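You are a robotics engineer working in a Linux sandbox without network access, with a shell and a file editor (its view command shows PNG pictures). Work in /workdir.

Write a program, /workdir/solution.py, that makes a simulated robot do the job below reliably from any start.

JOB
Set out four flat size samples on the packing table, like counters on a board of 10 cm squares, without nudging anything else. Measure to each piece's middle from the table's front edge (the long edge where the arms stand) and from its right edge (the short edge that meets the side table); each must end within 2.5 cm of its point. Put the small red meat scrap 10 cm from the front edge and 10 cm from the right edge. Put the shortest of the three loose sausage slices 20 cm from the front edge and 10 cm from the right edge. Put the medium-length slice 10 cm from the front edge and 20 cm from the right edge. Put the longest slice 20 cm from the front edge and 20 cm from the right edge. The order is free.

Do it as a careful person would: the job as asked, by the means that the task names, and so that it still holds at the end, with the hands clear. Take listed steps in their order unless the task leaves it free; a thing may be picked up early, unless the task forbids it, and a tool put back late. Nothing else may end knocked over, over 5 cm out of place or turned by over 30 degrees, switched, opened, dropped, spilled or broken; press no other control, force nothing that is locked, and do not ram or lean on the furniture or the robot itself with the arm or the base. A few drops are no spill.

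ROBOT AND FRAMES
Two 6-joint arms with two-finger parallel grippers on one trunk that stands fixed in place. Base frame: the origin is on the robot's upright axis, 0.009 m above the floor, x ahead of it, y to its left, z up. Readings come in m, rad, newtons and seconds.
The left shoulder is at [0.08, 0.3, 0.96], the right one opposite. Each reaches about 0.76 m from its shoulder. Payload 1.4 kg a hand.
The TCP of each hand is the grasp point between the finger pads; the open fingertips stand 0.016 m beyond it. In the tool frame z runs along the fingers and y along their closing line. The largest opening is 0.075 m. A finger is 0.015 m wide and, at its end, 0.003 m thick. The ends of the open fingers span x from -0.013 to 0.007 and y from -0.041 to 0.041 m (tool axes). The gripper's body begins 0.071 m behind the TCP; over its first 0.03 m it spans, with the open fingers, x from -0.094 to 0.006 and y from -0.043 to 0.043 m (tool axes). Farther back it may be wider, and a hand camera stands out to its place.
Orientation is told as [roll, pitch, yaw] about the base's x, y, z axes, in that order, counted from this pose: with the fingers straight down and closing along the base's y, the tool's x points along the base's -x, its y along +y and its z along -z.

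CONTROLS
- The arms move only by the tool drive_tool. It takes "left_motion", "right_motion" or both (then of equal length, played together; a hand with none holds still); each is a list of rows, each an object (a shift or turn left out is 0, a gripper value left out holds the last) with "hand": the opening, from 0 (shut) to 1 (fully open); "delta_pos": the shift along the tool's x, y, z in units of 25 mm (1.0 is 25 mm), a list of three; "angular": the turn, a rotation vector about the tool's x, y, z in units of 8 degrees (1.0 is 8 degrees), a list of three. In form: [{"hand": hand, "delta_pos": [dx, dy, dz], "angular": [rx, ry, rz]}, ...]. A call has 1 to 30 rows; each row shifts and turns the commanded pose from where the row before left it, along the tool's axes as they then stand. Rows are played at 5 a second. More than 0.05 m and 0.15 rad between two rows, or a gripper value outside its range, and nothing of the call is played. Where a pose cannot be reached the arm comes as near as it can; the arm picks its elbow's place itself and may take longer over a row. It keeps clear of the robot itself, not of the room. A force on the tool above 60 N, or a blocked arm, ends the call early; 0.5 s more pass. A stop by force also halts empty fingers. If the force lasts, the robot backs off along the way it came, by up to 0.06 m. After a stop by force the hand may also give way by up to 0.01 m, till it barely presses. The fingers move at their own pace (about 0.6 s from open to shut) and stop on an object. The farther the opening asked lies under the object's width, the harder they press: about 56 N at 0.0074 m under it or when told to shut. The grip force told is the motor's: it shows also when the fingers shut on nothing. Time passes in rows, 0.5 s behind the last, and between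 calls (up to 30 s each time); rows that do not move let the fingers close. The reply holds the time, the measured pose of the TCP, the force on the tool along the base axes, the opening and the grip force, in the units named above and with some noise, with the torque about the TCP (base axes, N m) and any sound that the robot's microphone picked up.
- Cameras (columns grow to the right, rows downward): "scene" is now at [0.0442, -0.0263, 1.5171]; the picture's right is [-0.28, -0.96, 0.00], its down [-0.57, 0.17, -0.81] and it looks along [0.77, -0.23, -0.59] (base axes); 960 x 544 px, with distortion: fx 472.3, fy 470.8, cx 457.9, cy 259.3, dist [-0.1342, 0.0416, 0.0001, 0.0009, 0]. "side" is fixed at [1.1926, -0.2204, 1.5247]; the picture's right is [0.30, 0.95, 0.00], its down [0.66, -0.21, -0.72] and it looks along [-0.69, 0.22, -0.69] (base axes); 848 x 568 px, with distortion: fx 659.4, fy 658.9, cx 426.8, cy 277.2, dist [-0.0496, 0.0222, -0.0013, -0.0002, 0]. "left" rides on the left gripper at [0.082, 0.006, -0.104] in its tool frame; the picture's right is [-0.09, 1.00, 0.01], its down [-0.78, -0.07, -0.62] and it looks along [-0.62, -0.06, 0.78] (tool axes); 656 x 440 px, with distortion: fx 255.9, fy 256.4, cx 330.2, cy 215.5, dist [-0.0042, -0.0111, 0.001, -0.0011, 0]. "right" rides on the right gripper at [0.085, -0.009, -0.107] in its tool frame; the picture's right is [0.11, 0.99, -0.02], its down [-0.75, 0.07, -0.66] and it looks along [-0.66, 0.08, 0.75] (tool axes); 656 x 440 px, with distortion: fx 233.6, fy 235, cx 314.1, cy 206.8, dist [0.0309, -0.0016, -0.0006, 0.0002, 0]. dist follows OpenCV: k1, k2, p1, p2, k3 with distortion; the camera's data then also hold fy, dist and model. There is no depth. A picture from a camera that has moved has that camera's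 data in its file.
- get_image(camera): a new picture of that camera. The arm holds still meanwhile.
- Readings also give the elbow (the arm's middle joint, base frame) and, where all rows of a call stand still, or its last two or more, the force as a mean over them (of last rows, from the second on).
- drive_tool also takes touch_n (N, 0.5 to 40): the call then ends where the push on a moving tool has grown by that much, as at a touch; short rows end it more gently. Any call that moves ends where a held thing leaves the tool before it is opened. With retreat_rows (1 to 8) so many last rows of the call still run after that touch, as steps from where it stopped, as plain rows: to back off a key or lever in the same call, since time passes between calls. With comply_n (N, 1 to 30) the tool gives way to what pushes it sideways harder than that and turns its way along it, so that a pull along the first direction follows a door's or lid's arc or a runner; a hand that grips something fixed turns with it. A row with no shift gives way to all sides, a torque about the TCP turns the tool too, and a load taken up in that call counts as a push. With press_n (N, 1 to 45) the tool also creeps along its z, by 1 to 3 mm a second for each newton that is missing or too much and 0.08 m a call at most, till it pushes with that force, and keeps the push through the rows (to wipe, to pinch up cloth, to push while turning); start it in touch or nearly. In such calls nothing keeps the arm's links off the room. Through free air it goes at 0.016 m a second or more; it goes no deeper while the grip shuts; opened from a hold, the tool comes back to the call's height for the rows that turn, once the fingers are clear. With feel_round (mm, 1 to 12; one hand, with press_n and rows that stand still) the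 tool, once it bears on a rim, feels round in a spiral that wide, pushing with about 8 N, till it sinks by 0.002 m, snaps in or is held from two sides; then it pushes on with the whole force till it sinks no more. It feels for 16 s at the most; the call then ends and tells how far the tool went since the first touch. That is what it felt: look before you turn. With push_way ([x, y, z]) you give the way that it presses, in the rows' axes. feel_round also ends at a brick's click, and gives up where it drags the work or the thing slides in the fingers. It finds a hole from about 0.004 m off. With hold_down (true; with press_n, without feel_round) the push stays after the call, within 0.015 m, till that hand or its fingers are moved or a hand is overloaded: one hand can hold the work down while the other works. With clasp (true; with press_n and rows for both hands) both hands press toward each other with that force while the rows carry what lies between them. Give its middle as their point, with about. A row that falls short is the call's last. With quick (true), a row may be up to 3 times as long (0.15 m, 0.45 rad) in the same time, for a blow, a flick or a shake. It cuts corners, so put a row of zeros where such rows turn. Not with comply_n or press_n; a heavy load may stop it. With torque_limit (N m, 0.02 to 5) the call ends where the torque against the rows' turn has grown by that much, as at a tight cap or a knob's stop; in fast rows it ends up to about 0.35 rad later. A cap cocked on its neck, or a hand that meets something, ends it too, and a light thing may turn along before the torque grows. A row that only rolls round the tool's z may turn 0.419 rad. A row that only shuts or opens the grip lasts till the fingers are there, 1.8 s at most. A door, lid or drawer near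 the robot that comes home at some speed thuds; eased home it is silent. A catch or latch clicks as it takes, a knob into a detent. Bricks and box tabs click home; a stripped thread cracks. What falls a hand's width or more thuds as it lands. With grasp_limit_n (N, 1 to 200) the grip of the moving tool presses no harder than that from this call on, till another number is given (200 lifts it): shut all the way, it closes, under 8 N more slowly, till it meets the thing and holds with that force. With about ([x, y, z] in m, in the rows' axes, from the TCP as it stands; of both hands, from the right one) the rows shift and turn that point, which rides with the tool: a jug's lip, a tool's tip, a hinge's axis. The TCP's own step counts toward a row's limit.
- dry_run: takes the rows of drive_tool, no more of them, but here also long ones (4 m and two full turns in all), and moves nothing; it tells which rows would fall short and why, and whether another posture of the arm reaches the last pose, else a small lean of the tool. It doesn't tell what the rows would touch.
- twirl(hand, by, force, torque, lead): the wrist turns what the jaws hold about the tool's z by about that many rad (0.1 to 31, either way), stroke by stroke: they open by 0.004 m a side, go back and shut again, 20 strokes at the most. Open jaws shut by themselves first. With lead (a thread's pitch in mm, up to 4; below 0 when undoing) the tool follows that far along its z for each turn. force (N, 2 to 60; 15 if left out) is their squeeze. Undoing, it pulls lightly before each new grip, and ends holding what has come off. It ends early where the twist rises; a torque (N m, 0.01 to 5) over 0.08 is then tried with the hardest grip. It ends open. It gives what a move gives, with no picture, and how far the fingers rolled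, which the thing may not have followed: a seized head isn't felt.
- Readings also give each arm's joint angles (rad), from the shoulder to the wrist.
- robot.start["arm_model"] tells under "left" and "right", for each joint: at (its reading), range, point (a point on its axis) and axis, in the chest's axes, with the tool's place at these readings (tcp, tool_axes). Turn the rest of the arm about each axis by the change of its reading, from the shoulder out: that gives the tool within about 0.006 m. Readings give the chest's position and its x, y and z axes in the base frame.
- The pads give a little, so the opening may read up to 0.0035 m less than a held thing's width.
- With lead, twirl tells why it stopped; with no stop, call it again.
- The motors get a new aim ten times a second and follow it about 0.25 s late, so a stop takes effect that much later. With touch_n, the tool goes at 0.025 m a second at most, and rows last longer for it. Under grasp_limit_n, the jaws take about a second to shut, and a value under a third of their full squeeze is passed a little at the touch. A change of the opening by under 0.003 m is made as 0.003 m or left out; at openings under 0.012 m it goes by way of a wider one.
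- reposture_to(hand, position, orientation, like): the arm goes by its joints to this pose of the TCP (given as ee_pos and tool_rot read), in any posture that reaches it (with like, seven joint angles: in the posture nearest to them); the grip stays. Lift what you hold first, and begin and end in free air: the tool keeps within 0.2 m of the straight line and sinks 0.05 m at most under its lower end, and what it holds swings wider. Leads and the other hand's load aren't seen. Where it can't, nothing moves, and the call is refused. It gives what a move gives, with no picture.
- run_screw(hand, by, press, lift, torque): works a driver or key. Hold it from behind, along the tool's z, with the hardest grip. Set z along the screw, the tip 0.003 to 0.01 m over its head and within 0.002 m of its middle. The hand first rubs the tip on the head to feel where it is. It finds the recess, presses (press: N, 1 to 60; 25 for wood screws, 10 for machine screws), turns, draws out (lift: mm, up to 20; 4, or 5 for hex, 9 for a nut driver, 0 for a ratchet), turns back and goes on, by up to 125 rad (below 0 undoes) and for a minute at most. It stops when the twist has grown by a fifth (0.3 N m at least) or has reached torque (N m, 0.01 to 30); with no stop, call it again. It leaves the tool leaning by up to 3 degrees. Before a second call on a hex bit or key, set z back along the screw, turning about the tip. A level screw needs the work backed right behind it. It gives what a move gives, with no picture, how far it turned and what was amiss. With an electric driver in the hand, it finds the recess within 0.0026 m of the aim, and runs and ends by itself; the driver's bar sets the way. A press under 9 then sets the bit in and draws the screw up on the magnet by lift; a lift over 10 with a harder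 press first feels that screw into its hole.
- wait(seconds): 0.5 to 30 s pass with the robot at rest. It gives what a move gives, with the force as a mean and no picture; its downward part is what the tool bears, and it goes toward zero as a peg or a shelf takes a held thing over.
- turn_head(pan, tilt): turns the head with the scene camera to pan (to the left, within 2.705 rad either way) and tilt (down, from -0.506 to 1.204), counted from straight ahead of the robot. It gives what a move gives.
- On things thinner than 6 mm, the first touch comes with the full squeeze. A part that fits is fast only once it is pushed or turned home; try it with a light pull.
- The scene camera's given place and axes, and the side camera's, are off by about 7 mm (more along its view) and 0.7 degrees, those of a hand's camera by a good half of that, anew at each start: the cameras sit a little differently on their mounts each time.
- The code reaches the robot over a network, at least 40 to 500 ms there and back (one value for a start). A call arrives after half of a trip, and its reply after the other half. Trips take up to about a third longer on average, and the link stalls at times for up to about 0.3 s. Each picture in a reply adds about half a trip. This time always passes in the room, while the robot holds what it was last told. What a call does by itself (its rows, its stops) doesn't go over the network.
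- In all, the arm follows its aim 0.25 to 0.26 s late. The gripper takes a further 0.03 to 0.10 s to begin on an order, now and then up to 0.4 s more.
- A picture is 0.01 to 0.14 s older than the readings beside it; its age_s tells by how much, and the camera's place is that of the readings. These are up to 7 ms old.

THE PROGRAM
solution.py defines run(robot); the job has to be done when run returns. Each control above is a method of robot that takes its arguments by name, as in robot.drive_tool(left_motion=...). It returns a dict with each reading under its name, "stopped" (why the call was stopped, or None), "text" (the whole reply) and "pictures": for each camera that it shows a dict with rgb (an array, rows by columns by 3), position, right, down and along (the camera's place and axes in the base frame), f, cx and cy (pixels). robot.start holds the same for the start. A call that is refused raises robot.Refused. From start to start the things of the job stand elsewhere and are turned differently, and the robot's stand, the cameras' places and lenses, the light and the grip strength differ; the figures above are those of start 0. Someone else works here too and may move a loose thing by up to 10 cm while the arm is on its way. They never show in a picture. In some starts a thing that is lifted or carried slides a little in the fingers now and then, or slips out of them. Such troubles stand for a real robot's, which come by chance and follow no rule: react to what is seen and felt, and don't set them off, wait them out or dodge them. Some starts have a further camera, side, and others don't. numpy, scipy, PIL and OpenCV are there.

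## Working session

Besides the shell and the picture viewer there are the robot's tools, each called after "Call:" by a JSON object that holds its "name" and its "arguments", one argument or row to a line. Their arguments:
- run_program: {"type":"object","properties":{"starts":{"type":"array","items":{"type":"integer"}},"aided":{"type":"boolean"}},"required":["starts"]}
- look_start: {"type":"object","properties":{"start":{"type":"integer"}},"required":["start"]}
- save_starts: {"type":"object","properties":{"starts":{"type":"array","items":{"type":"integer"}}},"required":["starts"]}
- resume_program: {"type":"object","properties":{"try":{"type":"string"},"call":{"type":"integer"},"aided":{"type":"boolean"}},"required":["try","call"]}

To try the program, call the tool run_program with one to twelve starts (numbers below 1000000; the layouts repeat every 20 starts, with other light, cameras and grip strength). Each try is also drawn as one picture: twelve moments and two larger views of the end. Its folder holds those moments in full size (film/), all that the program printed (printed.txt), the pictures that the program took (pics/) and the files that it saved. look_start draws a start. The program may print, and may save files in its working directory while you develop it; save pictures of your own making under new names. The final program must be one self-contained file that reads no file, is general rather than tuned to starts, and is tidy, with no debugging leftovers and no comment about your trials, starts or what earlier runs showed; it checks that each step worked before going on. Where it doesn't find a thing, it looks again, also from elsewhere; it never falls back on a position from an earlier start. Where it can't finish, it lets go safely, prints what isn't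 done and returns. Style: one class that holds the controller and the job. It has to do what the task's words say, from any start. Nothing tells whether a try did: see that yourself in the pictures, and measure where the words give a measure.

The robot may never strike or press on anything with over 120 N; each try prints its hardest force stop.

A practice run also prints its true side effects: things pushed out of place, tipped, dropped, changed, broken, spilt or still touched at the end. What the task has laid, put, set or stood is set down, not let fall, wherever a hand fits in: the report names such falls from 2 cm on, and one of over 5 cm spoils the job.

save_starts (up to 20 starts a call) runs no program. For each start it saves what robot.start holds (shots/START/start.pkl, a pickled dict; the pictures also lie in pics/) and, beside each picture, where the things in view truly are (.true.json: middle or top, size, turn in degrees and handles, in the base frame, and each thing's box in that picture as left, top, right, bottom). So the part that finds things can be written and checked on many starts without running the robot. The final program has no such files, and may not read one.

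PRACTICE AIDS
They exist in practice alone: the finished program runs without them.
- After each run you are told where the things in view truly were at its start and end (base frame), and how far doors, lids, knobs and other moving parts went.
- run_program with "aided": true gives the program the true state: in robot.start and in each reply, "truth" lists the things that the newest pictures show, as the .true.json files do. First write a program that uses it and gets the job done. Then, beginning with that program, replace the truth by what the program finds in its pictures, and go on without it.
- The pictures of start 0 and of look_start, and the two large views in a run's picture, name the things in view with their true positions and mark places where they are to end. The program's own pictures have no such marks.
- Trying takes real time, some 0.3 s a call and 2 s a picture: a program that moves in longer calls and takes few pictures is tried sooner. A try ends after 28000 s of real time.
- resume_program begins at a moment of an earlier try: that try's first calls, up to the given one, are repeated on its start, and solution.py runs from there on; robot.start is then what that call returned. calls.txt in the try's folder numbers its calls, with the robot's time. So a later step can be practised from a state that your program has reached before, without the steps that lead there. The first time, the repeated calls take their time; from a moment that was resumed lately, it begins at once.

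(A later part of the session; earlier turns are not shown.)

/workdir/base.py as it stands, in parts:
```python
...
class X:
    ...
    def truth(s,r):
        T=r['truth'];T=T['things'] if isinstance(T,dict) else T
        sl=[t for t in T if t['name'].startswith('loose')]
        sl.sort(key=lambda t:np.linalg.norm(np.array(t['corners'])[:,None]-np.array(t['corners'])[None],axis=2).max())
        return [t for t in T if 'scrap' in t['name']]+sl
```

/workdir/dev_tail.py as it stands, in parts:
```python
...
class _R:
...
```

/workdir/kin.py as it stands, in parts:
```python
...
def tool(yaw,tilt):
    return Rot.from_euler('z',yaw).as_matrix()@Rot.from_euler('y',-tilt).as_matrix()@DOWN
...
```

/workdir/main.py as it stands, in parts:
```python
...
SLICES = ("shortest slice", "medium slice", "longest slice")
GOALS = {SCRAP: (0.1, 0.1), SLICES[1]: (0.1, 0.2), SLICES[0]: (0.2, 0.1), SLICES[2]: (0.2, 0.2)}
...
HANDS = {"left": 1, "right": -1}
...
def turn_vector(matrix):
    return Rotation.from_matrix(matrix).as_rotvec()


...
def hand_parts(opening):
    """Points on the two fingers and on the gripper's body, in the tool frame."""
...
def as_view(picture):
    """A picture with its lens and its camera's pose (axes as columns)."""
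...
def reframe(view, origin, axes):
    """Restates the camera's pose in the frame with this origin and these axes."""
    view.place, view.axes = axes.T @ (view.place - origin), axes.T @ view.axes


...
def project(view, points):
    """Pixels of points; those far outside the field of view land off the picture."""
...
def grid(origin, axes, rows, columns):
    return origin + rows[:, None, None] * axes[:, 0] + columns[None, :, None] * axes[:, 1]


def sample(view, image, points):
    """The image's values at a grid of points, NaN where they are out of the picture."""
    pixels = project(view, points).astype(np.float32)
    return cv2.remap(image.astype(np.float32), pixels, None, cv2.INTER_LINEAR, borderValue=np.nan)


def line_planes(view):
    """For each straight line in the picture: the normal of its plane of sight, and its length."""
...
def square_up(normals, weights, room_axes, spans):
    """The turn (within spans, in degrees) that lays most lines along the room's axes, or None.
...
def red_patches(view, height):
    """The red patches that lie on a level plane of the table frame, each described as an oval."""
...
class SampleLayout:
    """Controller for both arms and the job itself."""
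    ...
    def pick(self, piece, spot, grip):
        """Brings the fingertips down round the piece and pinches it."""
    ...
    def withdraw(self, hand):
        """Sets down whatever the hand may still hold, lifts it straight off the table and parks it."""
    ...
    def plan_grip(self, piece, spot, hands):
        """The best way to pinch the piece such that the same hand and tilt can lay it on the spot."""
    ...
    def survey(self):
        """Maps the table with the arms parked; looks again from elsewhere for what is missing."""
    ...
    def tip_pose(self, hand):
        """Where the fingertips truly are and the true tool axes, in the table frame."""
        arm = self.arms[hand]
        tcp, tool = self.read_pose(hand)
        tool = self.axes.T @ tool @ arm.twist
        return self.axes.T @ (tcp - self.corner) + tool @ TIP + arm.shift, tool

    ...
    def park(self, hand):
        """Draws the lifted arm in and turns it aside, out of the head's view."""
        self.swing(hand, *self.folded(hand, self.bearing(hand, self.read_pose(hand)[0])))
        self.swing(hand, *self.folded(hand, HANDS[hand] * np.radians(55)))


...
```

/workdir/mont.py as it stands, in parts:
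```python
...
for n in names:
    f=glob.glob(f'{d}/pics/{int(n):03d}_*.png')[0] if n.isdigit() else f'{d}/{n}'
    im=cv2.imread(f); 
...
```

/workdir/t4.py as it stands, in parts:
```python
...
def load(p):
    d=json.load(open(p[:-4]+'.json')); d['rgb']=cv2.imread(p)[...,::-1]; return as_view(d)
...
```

View /tmp/m.png

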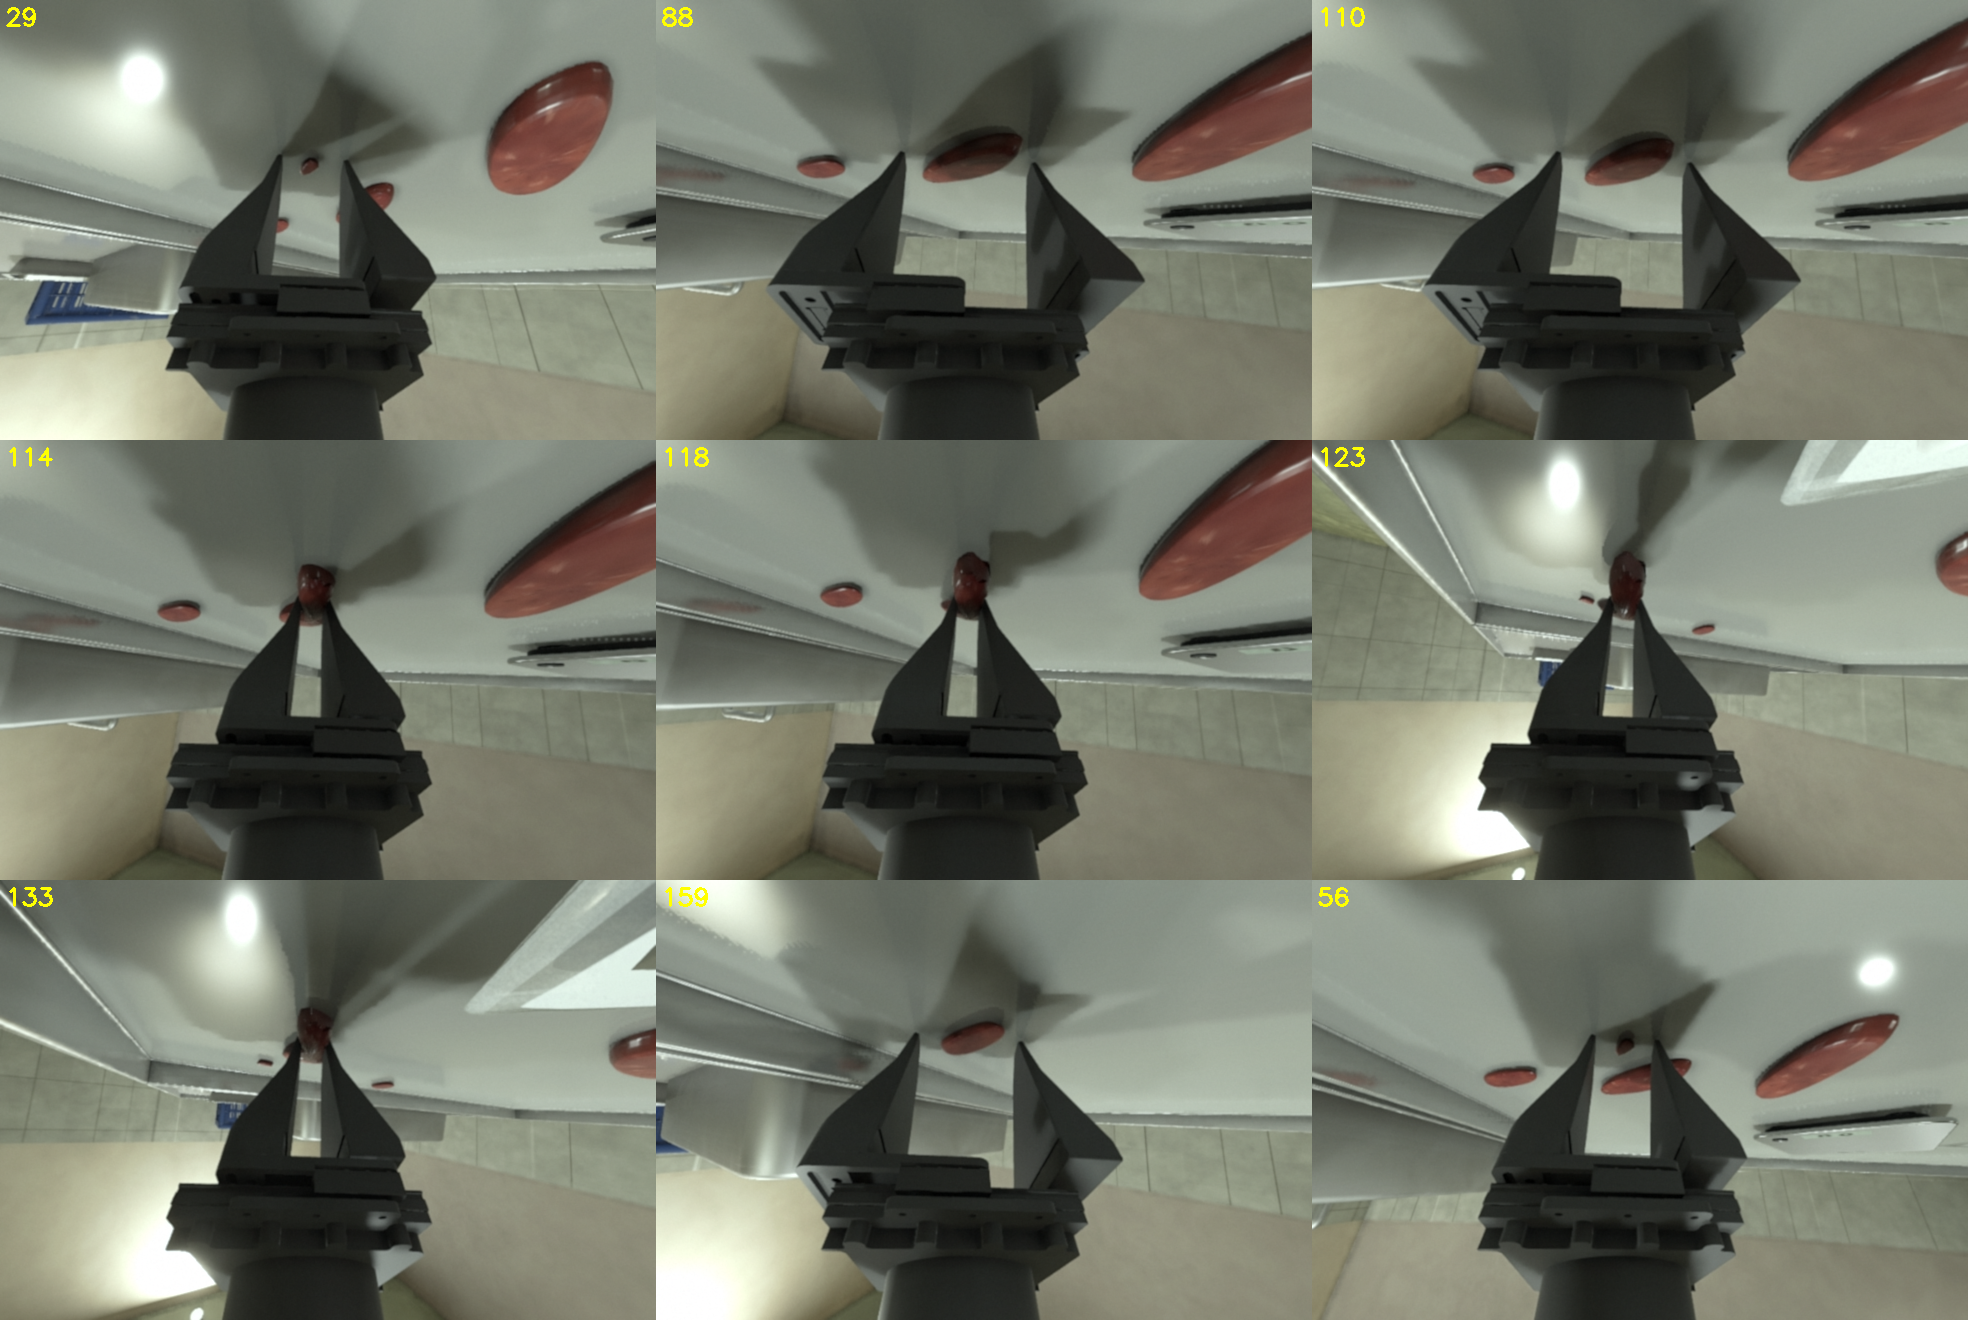

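```bash
cd /workdir && cat > crop.py <<'E'
import sys, cv2, numpy as np, json, glob
import main as M
# crop.py RUN cols half  n:x,y ...   (crop round base-frame point)
d=sys.argv[1]; cols=int(sys.argv[2]); half=int(sys.argv[3]); ims=[]
for a in sys.argv[4:]:
    n,xy=a.split(':'); x,y=map(float,xy.split(','))
    f=glob.glob(f'{d}/pics/{int(n):03d}_*.png')[0]
    j=json.load(open(f[:-4]+'.json')); im=cv2.imread(f); j['rgb']=im
    v=M.as_view(j); c=M.project(v,np.array([x,y,0.848]))
    p=cv2.getRectSubPix(im,(2*half,2*half),tuple(map(float,c)))
    p=cv2.resize(p,(400,400),interpolation=cv2.INTER_CUBIC); cv2.putText(p,n,(5,25),0,0.8,(0,255,255),2); ims.append(p)
while len(ims)%cols: ims.append(np.zeros_like(ims[0]))
cv2.imwrite('/tmp/m.png',np.vstack([np.hstack(ims[i:i+cols]) for i in range(0,len(ims),cols)]))
E
python3 crop.py runs/013_start0 4 50 115:.677,-.219 119:.677,-.219 124:.5,-.21 134:.5,-.21 96:.677,-.219 145:.5,-.21 145:.677,-.329 173:.677,-.329
```

```text
(no output)
```

View /tmp/m.png

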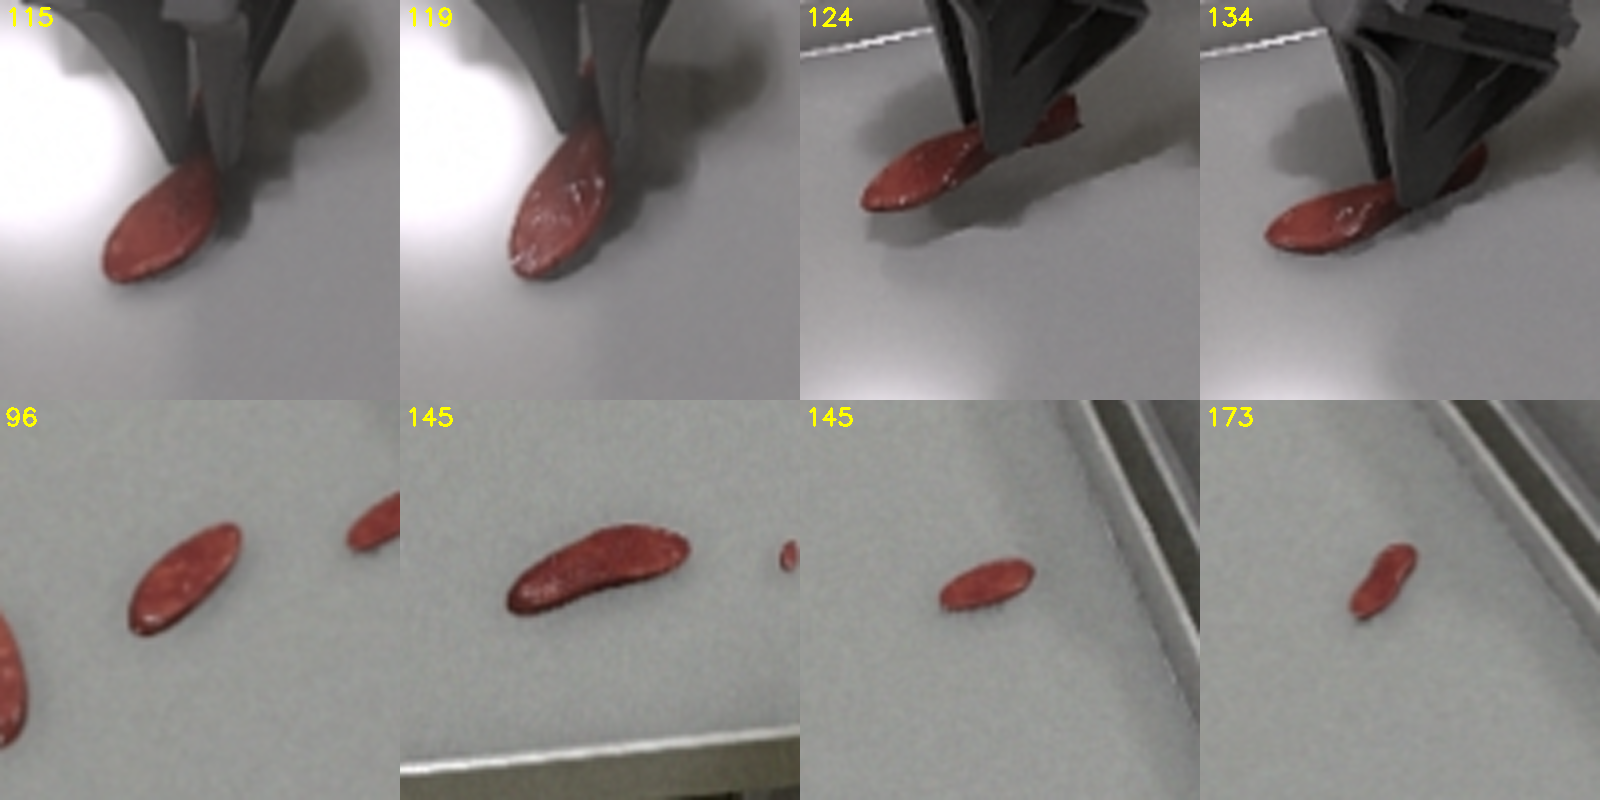

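```bash
cd /workdir && cat > exp_tail.py <<'E'

def run(robot):
    s = SampleLayout(_R(robot))
    for hand in HANDS: s.park(hand)
    s.survey()
    def soft(f, *a, **k):
        try: f(*a, **k)
        except Setback as e: print('   setback', f.__name__, str(e)[:70])
    s.pinch = lambda hand, piece: None
    for name in SLICES[::-1]:
        piece = s.pieces[name]; spot = np.r_[GOALS[name], 0]
        for _ in range(3):
            grip = s.plan_grip(piece, spot, HANDS); hand = grip.hand
            try:
                s.pick(piece, spot, grip); break
            except Setback as e:
                print(e); s.withdraw(hand)
        for ratio in (0.88, 0.78, 0.68):
            soft(s.jaws, hand, piece.width + 0.008, 200)
            soft(s.jaws, hand, piece.width * ratio, 200)
            print(name, ratio, 'asked %.1f' % (piece.width * ratio * 1000), s.reading[hand + '_width'], s.reading[hand + '_finger_force'], s.tip_pose(hand)[0] * 1000)
            soft(s.rise, hand, 0.016); soft(s.rise, hand, 0.016)
            s.reading = robot.wait(seconds=1.5)
            print('   up', s.reading[hand + '_width'], s.reading[hand + '_finger_force'], s.tip_pose(hand)[0] * 1000)
            robot.get_image(camera='side'); robot.get_image(camera=hand)
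            soft(s.touch_down, hand, grip.tip, grip.tool)
            soft(s.jaws, hand, piece.width + 0.02, 200)
            robot.get_image(camera='side')
        s.withdraw(hand)
    s.survey()
E
cat main.py dev_tail.py exp_tail.py > solution.py
```

```text
(no output)
```

Call:
{"name": "run_program", "arguments": {
  "starts": [0],
  "aided": true
}}

```text
start 0: the program ran to its end; ended at 178 s after 157 calls; force stops 0; side effects: none; picture: runs/014_start0/film.png
truly, at the start (base frame, m): sausage scrap middle [0.599, -0.213, 0.844], turned 113.0 degrees; packing table top [0.822, 0.59, 0.841], turned -90.0 degrees; loose sausage slice middle [0.675, -0.329, 0.844]; loose sausage slice middle [0.677, -0.219, 0.845]; loose sausage slice middle [0.656, -0.109, 0.846]; slice of the part-filled pouch middle [0.497, -0.069, 0.853]; slice of the part-filled pouch middle [0.504, -0.061, 0.846]; slice of the part-filled pouch middle [0.523, -0.054, 0.853]; part-filled pouch middle [0.516, -0.026, 0.853]; slice of the part-filled pouch middle [0.525, -0.035, 0.846]; slice of the part-filled pouch middle [0.542, -0.032, 0.853]; slice of the part-filled pouch middle [0.548, -0.012, 0.846]; slice of the part-filled pouch middle [0.56, -0.009, 0.853]; top pouch of the fan middle [0.596, 0.494, 0.844]; lower pouch of the fan middle [0.599, 0.491, 0.842]; lower pouch of the fan middle [0.612, 0.476, 0.843]
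truly, at the end (base frame, m): sausage scrap middle [0.599, -0.213, 0.844], turned 113.0 degrees; packing table top [0.822, 0.59, 0.841], turned -90.0 degrees; loose sausage slice middle [0.667, -0.326, 0.844]; loose sausage slice middle [0.676, -0.226, 0.845]; loose sausage slice middle [0.664, -0.112, 0.846]; top pouch of the fan middle [0.596, 0.494, 0.844]; lower pouch of the fan middle [0.599, 0.491, 0.842]; lower pouch of the fan middle [0.61, 0.484, 0.843]; lower pouch of the fan middle [0.612, 0.476, 0.843]; lower pouch of the fan middle [0.613, 0.475, 0.842]
truly, parts that move: kitchen scale tare button slides from 0 (shut) to 2 (open) mm: -0 at the start, -0 to -0 on the way, -0 at the end
longest slice 0.88 asked 33.9 0.0341 1.2 [250.5 306.9  -0.4]
   up 0.0339 0.3 [250.6 306.1  14.4]
longest slice 0.78 asked 30.1 0.03 1.2 [257.3 300.    0. ]
   up 0.0299 0.5 [258.8 300.8  15.4]
longest slice 0.68 asked 26.2 0.026 1.6 [258.6 295.8  -0.2]
   up 0.0259 0.6 [257.7 294.3  14. ]
medium slice 0.88 asked 29.7 0.0278 0.9 [271.8 192.5   0. ]
   up 0.0308 0.0 [271.9 192.9  15.6]
medium slice 0.78 asked 26.3 0.026 0.8 [279.2 187.9   2.3]
   up 0.026 0.1 [278.6 188.3  14.7]
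medium slice 0.68 asked 22.9 0.0227 0.8 [275.  188.6   0.1]
   up 0.0227 0.7 [275.1 187.2  13.7]
shortest slice 0.88 asked 20.8 0.0205 0.1 [272.4  83.5  -0.2]
   up 0.0205 0.0 [274.2  83.8  15.6]
shortest slice 0.78 asked 18.5 0.0188 1.4 [277.2  81.   -0.8]
   up 0.0186 0.1 [277.3  81.1  15. ]
shortest slice 0.68 asked 16.1 0.016 0.1 [272.3  78.7  -0.3]
   up 0.0161 0.3 [270.9  78.1  14.7]
```

```bash
cd /workdir && S=($(ls runs/014_start0/pics/*_side.png | xargs -n1 basename | cut -c1-3 | tail -n +2)); echo ${S[@]}; A=""; for i in 0 1 2 3 4 5; do A="$A $((10#${S[$i]})):.656,-.109"; done; for i in 6 7 8 9 10 11; do A="$A $((10#${S[$i]})):.677,-.219"; done; for i in 12 13 14 15 16 17; do A="$A $((10#${S[$i]})):.675,-.329"; done; L=$(ls runs/014_start0/pics/*_scene.png | tail -1 | xargs basename | cut -c1-3); sed -i 's/(400,400)/(300,300)/' crop.py; python3 crop.py runs/014_start0 6 50 $A 12:.656,-.109 $L:.66,-.11 12:.677,-.219 $L:.677,-.225 12:.675,-.329 $L:.67,-.327
```

```text
035 040 046 052 058 063 092 099 105 111 117 124 149 154 160 166 172 177
```

View /tmp/m.png

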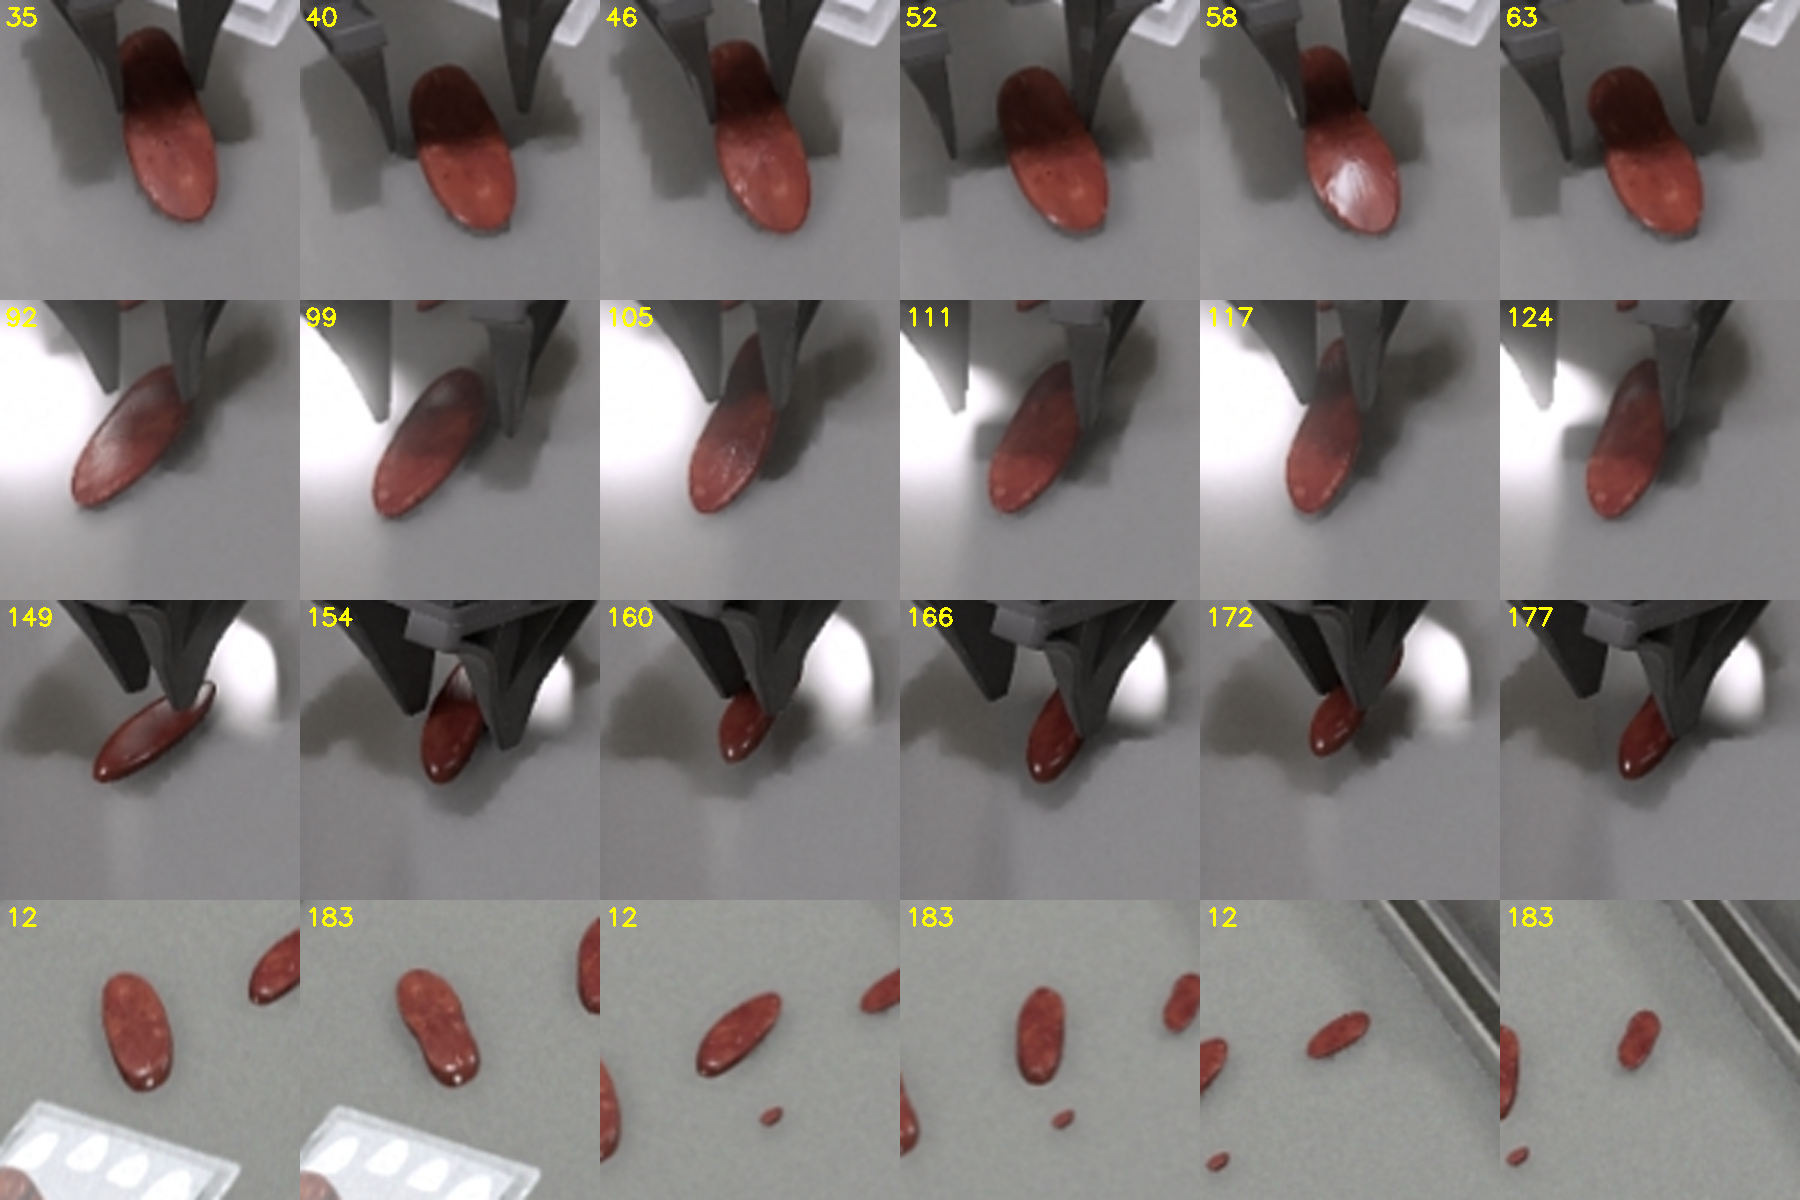

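```bash
cd /workdir && awk '$1>=99 && $1<=116' runs/013_start0/drive.txt | cut -c1-260; grep -n "^1[01][0-9]" runs/013_start0/calls.txt | sed -n 8,16p | cut -c1-200; python3 -c "
import pickle
s=pickle.load(open('shots/0/start.pkl','rb')); print(s['arm_model']['right'])"
```

```text
100 17 139.3 [0.4948, -0.1934, 0.885] [0.042, -0.719, -1.218] [3.6, 1.2, -0.7] 0.0134 1.5 []
104 4 142.1 [0.4969, -0.1942, 0.8681] [0.045, -0.728, -1.19] [2.0, 1.6, 0.6] 0.0134 1.7 []
105 1 142.9 [0.4979, -0.1931, 0.8678] [0.049, -0.728, -1.189] [1.6, 0.5, 0.8] 0.0134 1.4 []
106 2 143.9 [0.4975, -0.1935, 0.8615] [0.045, -0.727, -1.185] [0.7, 1.1, 2.6] 0.0134 1.9 []
107 1 144.7 [0.4978, -0.1935, 0.8606] [0.051, -0.728, -1.19] [3.0, 2.1, 0.3] 0.0135 2.1 []
108 1 145.4 [0.4977, -0.1937, 0.8591] [0.051, -0.733, -1.188] [-2.4, -1.2, 3.3] 0.0135 1.7 []
109 2 146.4 [0.4985, -0.1948, 0.8588] [0.05, -0.733, -1.19] [3.3, 2.6, 4.6] 0.0134 1.6 []
113 1 149.2 [0.4979, -0.195, 0.8599] [0.051, -0.735, -1.189] [-0.1, 0.4, -0.2] 0.0215 0.2 []
114 1 150.2 [0.4975, -0.1951, 0.8599] [0.047, -0.735, -1.187] [1.1, 0.4, 0.2] 0.0415 0.0 []
115 5 151.8 [0.5001, -0.1966, 0.893] [0.07, -0.662, -1.248] [-3.6, -1.1, -1.8] 0.0415 0.2 []
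116 2 152.8 [0.5025, -0.1953, 0.9344] [0.072, -0.663, -1.248] [-2.5, -0.6, -1.2] 0.0415 0.1 []
107:107 144.7 s drive_tool
108:108 145.4 s drive_tool
109:109 146.4 s drive_tool
110:110 147.5 s wait
111:111 147.5 s get_image
112:112 147.8 s get_image
113:113 149.2 s drive_tool
114:114 150.2 s drive_tool
115:115 151.8 s drive_tool
{'at': [0.16336, 0.08133, 0.0, 1.579, 1.47149, 1.56242, 0.16406], 'range': [[-2.58309, 3.01942], [-1.53589, 2.05949], [0.0, 0.0], [0.03491, 3.05433], [-1.53589, 1.53589], [0.03491, 3.10669], [-2.05949, 2.05949]], 'point': [[0.06, -0.3, -0.0409], [0.0797, -0.2967, 0.0], [0.0797, -0.2967, 0.0], [0.1009, -0.2932, 0.2631], [0.347, -0.2527, 0.301], [0.3867, -0.2462, 0.2274], [0.348, -0.2523, 0.1917]], 'axis': [[0.0, 0.0, 1.0], [-0.1626, 0.9867, 0.0], [0.0, 0.0, 0.0], [-0.1626, 0.9867, 0.0], [-0.1626, 0.9867, 0.0], [-0.9867, -0.1626, -0.0098], [0.0083, 0.0098, -0.9999]], 'slides': [False, False, False, False, False, False, False], 'tcp': [0.3051, -0.2509, 0.0603], 'tool_axes': [[-1.0, 0.0008, -0.0083], [0.0007, 1.0, 0.0098], [0.0083, 0.0098, -0.9999]]}
```

```bash
cd /workdir && cat > t10.py <<'E'
import sys, glob, json, cv2, numpy as np, pickle
import main as M, an2
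np.set_printoptions(precision=1, suppress=True)
d=sys.argv[1]; st=int(d.split('start')[1]); hand=sys.argv[2]
o,R,T=an2.truth(st%20)
def load(f):
    j=json.load(open(f[:-4]+'.json')); j['rgb']=cv2.imread(f)[...,::-1]; return M.as_view(j)
s=pickle.load(open(f'shots/{st}/start.pkl','rb'))
from scipy.spatial.transform import Rotation
tool0=Rotation.from_euler('xyz',s[hand+'_tool_rot']).as_matrix()@M.FINGERS_DOWN
c=M.as_view(s['pictures'][hand]); M.reframe(c,np.array(s[hand+'_ee_pos']),tool0)
for f in sorted(glob.glob(d+f'/pics/*_{hand}.png')):
    v=load(f); tool=v.axes@c.axes.T; v.axes=c.axes; v.place=c.place
    for op in (0.02,0.045,0.075):
      for part in M.hand_parts(op):
        cv2.fillConvexPoly(v.hidden, cv2.convexHull(M.project(v, part).astype(np.int32)), 1)
    n,l=M.line_planes(v)
    tw=M.square_up(n,l,np.tile(tool.T@R,(len(l),1,1)),(9,9,9))
    print(f[-13:-10],'yaw %.0f tilt %.0f'%(np.degrees(np.arctan2(-tool[0,1],tool[1,1])),np.degrees(np.arccos(-tool[2,2]))),len(l), None if tw is None else np.degrees(M.turn_vector(tw)),end=' | ')
E
python3 t10.py runs/013_start0 right; echo; echo; python3 t10.py runs/014_start0 right; grep -n "sight\|!!" runs/014_start0/debug.txt | cut -c1-100
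```

```text
000 yaw 0 tilt 1 86 [1.3 2.9 1.3] | 017 yaw -41 tilt 30 70 [ 2.8  1.1 -0.7] | 020 yaw -45 tilt 28 71 [ 3.2  1.1 -0.6] | 029 yaw -44 tilt 29 59 [ 2.9  1.3 -0.8] | 047 yaw -9 tilt 29 85 [2.5 3.5 1.6] | 050 yaw -11 tilt 29 65 [1.9 3.2 0.9] | 056 yaw -9 tilt 30 53 [2.4 3.5 1.5] | 079 yaw -23 tilt 42 78 [3.2 2.4 0.2] | 082 yaw -20 tilt 41 76 [ 2.1  2.5 -0.5] | 088 yaw -20 tilt 42 59 [2.3 2.9 0. ] | 101 yaw -20 tilt 42 79 [3.2 2.7 0.4] | 104 yaw -23 tilt 42 81 [ 1.8  2.2 -0.8] | 110 yaw -25 tilt 41 67 [ 2.5  2.5 -0.2] | 114 yaw -24 tilt 42 61 [-0.7  2.2 -3. ] | 118 yaw -24 tilt 41 71 [ 2.4  2.6 -0.3] | 123 yaw -68 tilt 41 59 [ 2.9 -1.2 -1. ] | 133 yaw -66 tilt 42 57 [ 2.8 -0.8 -0.9] | 149 yaw -44 tilt 41 59 [ 2.8  1.8 -0.8] | 153 yaw -38 tilt 41 69 [ 2.6  2.4 -0.3] | 159 yaw -38 tilt 42 57 [ 2.5  2.8 -0.2] | 

000 yaw 0 tilt 1 86 [1.3 2.9 1.3] | 017 yaw 14 tilt 42 79 [1.7 4.  2. ] | 020 yaw 3 tilt 40 84 [ 0.8  2.7 -0.7] | 027 yaw 0 tilt 38 66 [1.6 3.6 0.4] | 036 yaw 3 tilt 40 59 [ 0.9  4.  -0.7] | 047 yaw 3 tilt 40 68 [1.5 4.  0.4] | 059 yaw 3 tilt 40 68 [ 1.   4.  -0.3] | 074 yaw -22 tilt 43 73 [ 2.6  2.3 -0.3] | 077 yaw -24 tilt 42 71 [ 1.5  2.1 -1.1] | 086 yaw -24 tilt 42 69 [4.  2.7 1.3] | 093 yaw -24 tilt 42 80 [ 2.3  2.5 -0.2] | 106 yaw -24 tilt 41 69 [4.3 3.  1.4] | 118 yaw -24 tilt 41 71 [ 2.5  2.7 -0. ] | 134 yaw -39 tilt 42 67 [ 2.6  2.1 -0.4] | 137 yaw -39 tilt 41 62 [ 2.6  2.2 -0.6] | 143 yaw -39 tilt 41 71 [ 2.5  2.6 -0.4] | 150 yaw -39 tilt 41 60 [ 2.5  2.7 -0.5] | 161 yaw -39 tilt 41 66 [ 2.5  2.6 -0.8] | 173 yaw -39 tilt 41 64 [ 2.6  2.6 -0.7] | 7: 21.8 #14 sight shift [ 6.  -4.9 -0.6] twist [2.  4.  2.2] n 2 res 0.4 cam 1 tip [201.7 276.1  73.
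10: 24.7 #17 sight shift [ 4.3 -7.2  0.7] twist [ 0.9  2.8 -0.3] n 5 res 0.6 cam 2 tip [224.  298.2 
16: 31.3 #23 sight shift [ 0.6 -2.4 -4.1] twist [3.  3.7 2. ] n 6 res 1.2 cam 3 tip [246.9 303.   -0
42: 75.7 #50 sight shift [ 8.7 -6.3 -4.1] twist [ 2.5  2.4 -0. ] n 2 res 1.3 cam 4 tip [228.5 211.7 
45: 78.4 #53 sight shift [ 8.1 -4.  -3.9] twist [ 2.7  2.4 -0. ] n 5 res 0.8 cam 5 tip [247.2 206.1 
52: 85.6 #60 sight shift [ 4.  -1.3 -1.5] twist [ 2.6  2.3 -0. ] n 6 res 0.7 cam 6 tip [270.1 192.4 
80:133.3 #89 sight shift [ 4.8 -4.1 -2. ] twist [ 2.7  2.1 -0.2] n 1 res 0.5 cam 7 tip [229.8 116.8 
83:136.2 #92 sight shift [ 3.7 -1.5 -2.7] twist [ 2.8  2.2 -0.3] n 2 res 0.8 cam 8 tip [249.4 103.8 
88:141.5 #97 sight shift [ 0.9  0.8 -3.5] twist [ 2.7  2.4 -0.2] n 3 res 0.7 cam 8 tip [271.  83.  -
```

```bash
cd /workdir && cat > t11.py <<'E'
# t11.py RUN hand n n ... : rectified hand pictures with the patches found
import sys, glob, json, cv2, numpy as np, pickle
import main as M, an2
np.set_printoptions(precision=1, suppress=True)
d=sys.argv[1]; st=int(d.split('start')[1]); hand=sys.argv[2]
o,R,T=an2.truth(st%20)
def load(f):
    j=json.load(open(f[:-4]+'.json')); j['rgb']=cv2.imread(f)[...,::-1]; return M.as_view(j)
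ims=[]
for n in sys.argv[3:]:
    v=load(glob.glob(d+f'/pics/{int(n):03d}_*.png')[0])
    nn,l=M.line_planes(v); tw=M.square_up(nn,l,np.tile(R,(len(l),1,1)),(9,9,9))
    pivot=v.place+v.axes@[0,-0.03,0.14]
    v.axes=tw@v.axes; v.place=pivot+tw@(v.place-pivot)
    M.reframe(v,o+[0,0,0.008],R)
    P=M.red_patches(v,M.OUTLINE_HEIGHT)
    pts=M.grid(M.OUTLINE_HEIGHT*M.UP,np.eye(3),M.MAP_SPAN,M.MAP_SPAN)
    im=np.nan_to_num(M.sample(v,v.rgb,pts)).astype(np.uint8)[...,::-1].copy()
    for p in P:
        m=np.zeros(im.shape[:2],np.uint8); c=np.rint(p.cells/M.MAP_STEP).astype(int); m[c[:,0],c[:,1]]=1
        cv2.drawContours(im,cv2.findContours(m,cv2.RETR_EXTERNAL,cv2.CHAIN_APPROX_NONE)[0],-1,(0,255,0),1)
        print(n,p.at[:2]*1000,'%.0fx%.0f red %.2f'%(p.length*1000,p.width*1000,p.redness))
    im=im[:420,:420][::-1,::-1].copy(); cv2.putText(im,n,(5,25),0,0.8,(0,255,255),2); ims.append(im)
cv2.imwrite('/tmp/m.png',np.hstack(ims))
E
python3 t11.py runs/013_start0 right 88 110 82
```

```text
88 [217.6 283.3] 24x16 red 0.63
88 [280.9 312.9] 114x51 red 0.51
88 [239.5 283. ] 32x11 red 0.60
88 [257.  195.8] 57x19 red 0.60
88 [294.6 168.9] 42x24 red 0.46
88 [264.1 209.3] 24x10 red 0.63
88 [289.1 193.1] 29x20 red 0.35
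88 [273.9  96.9] 47x22 red 0.51
110 [223.2 289.7] 21x15 red 0.63
110 [230.5 300.9] 9x5 red 0.54
110 [276.2 299.5] 95x43 red 0.55
110 [278.7 187.1] 93x35 red 0.57
110 [275.1  80.6] 59x23 red 0.50
82 [252.  299.8] 110x41 red 0.58
82 [271.8 190.9] 87x35 red 0.61
82 [272.3  85. ] 54x23 red 0.59
```

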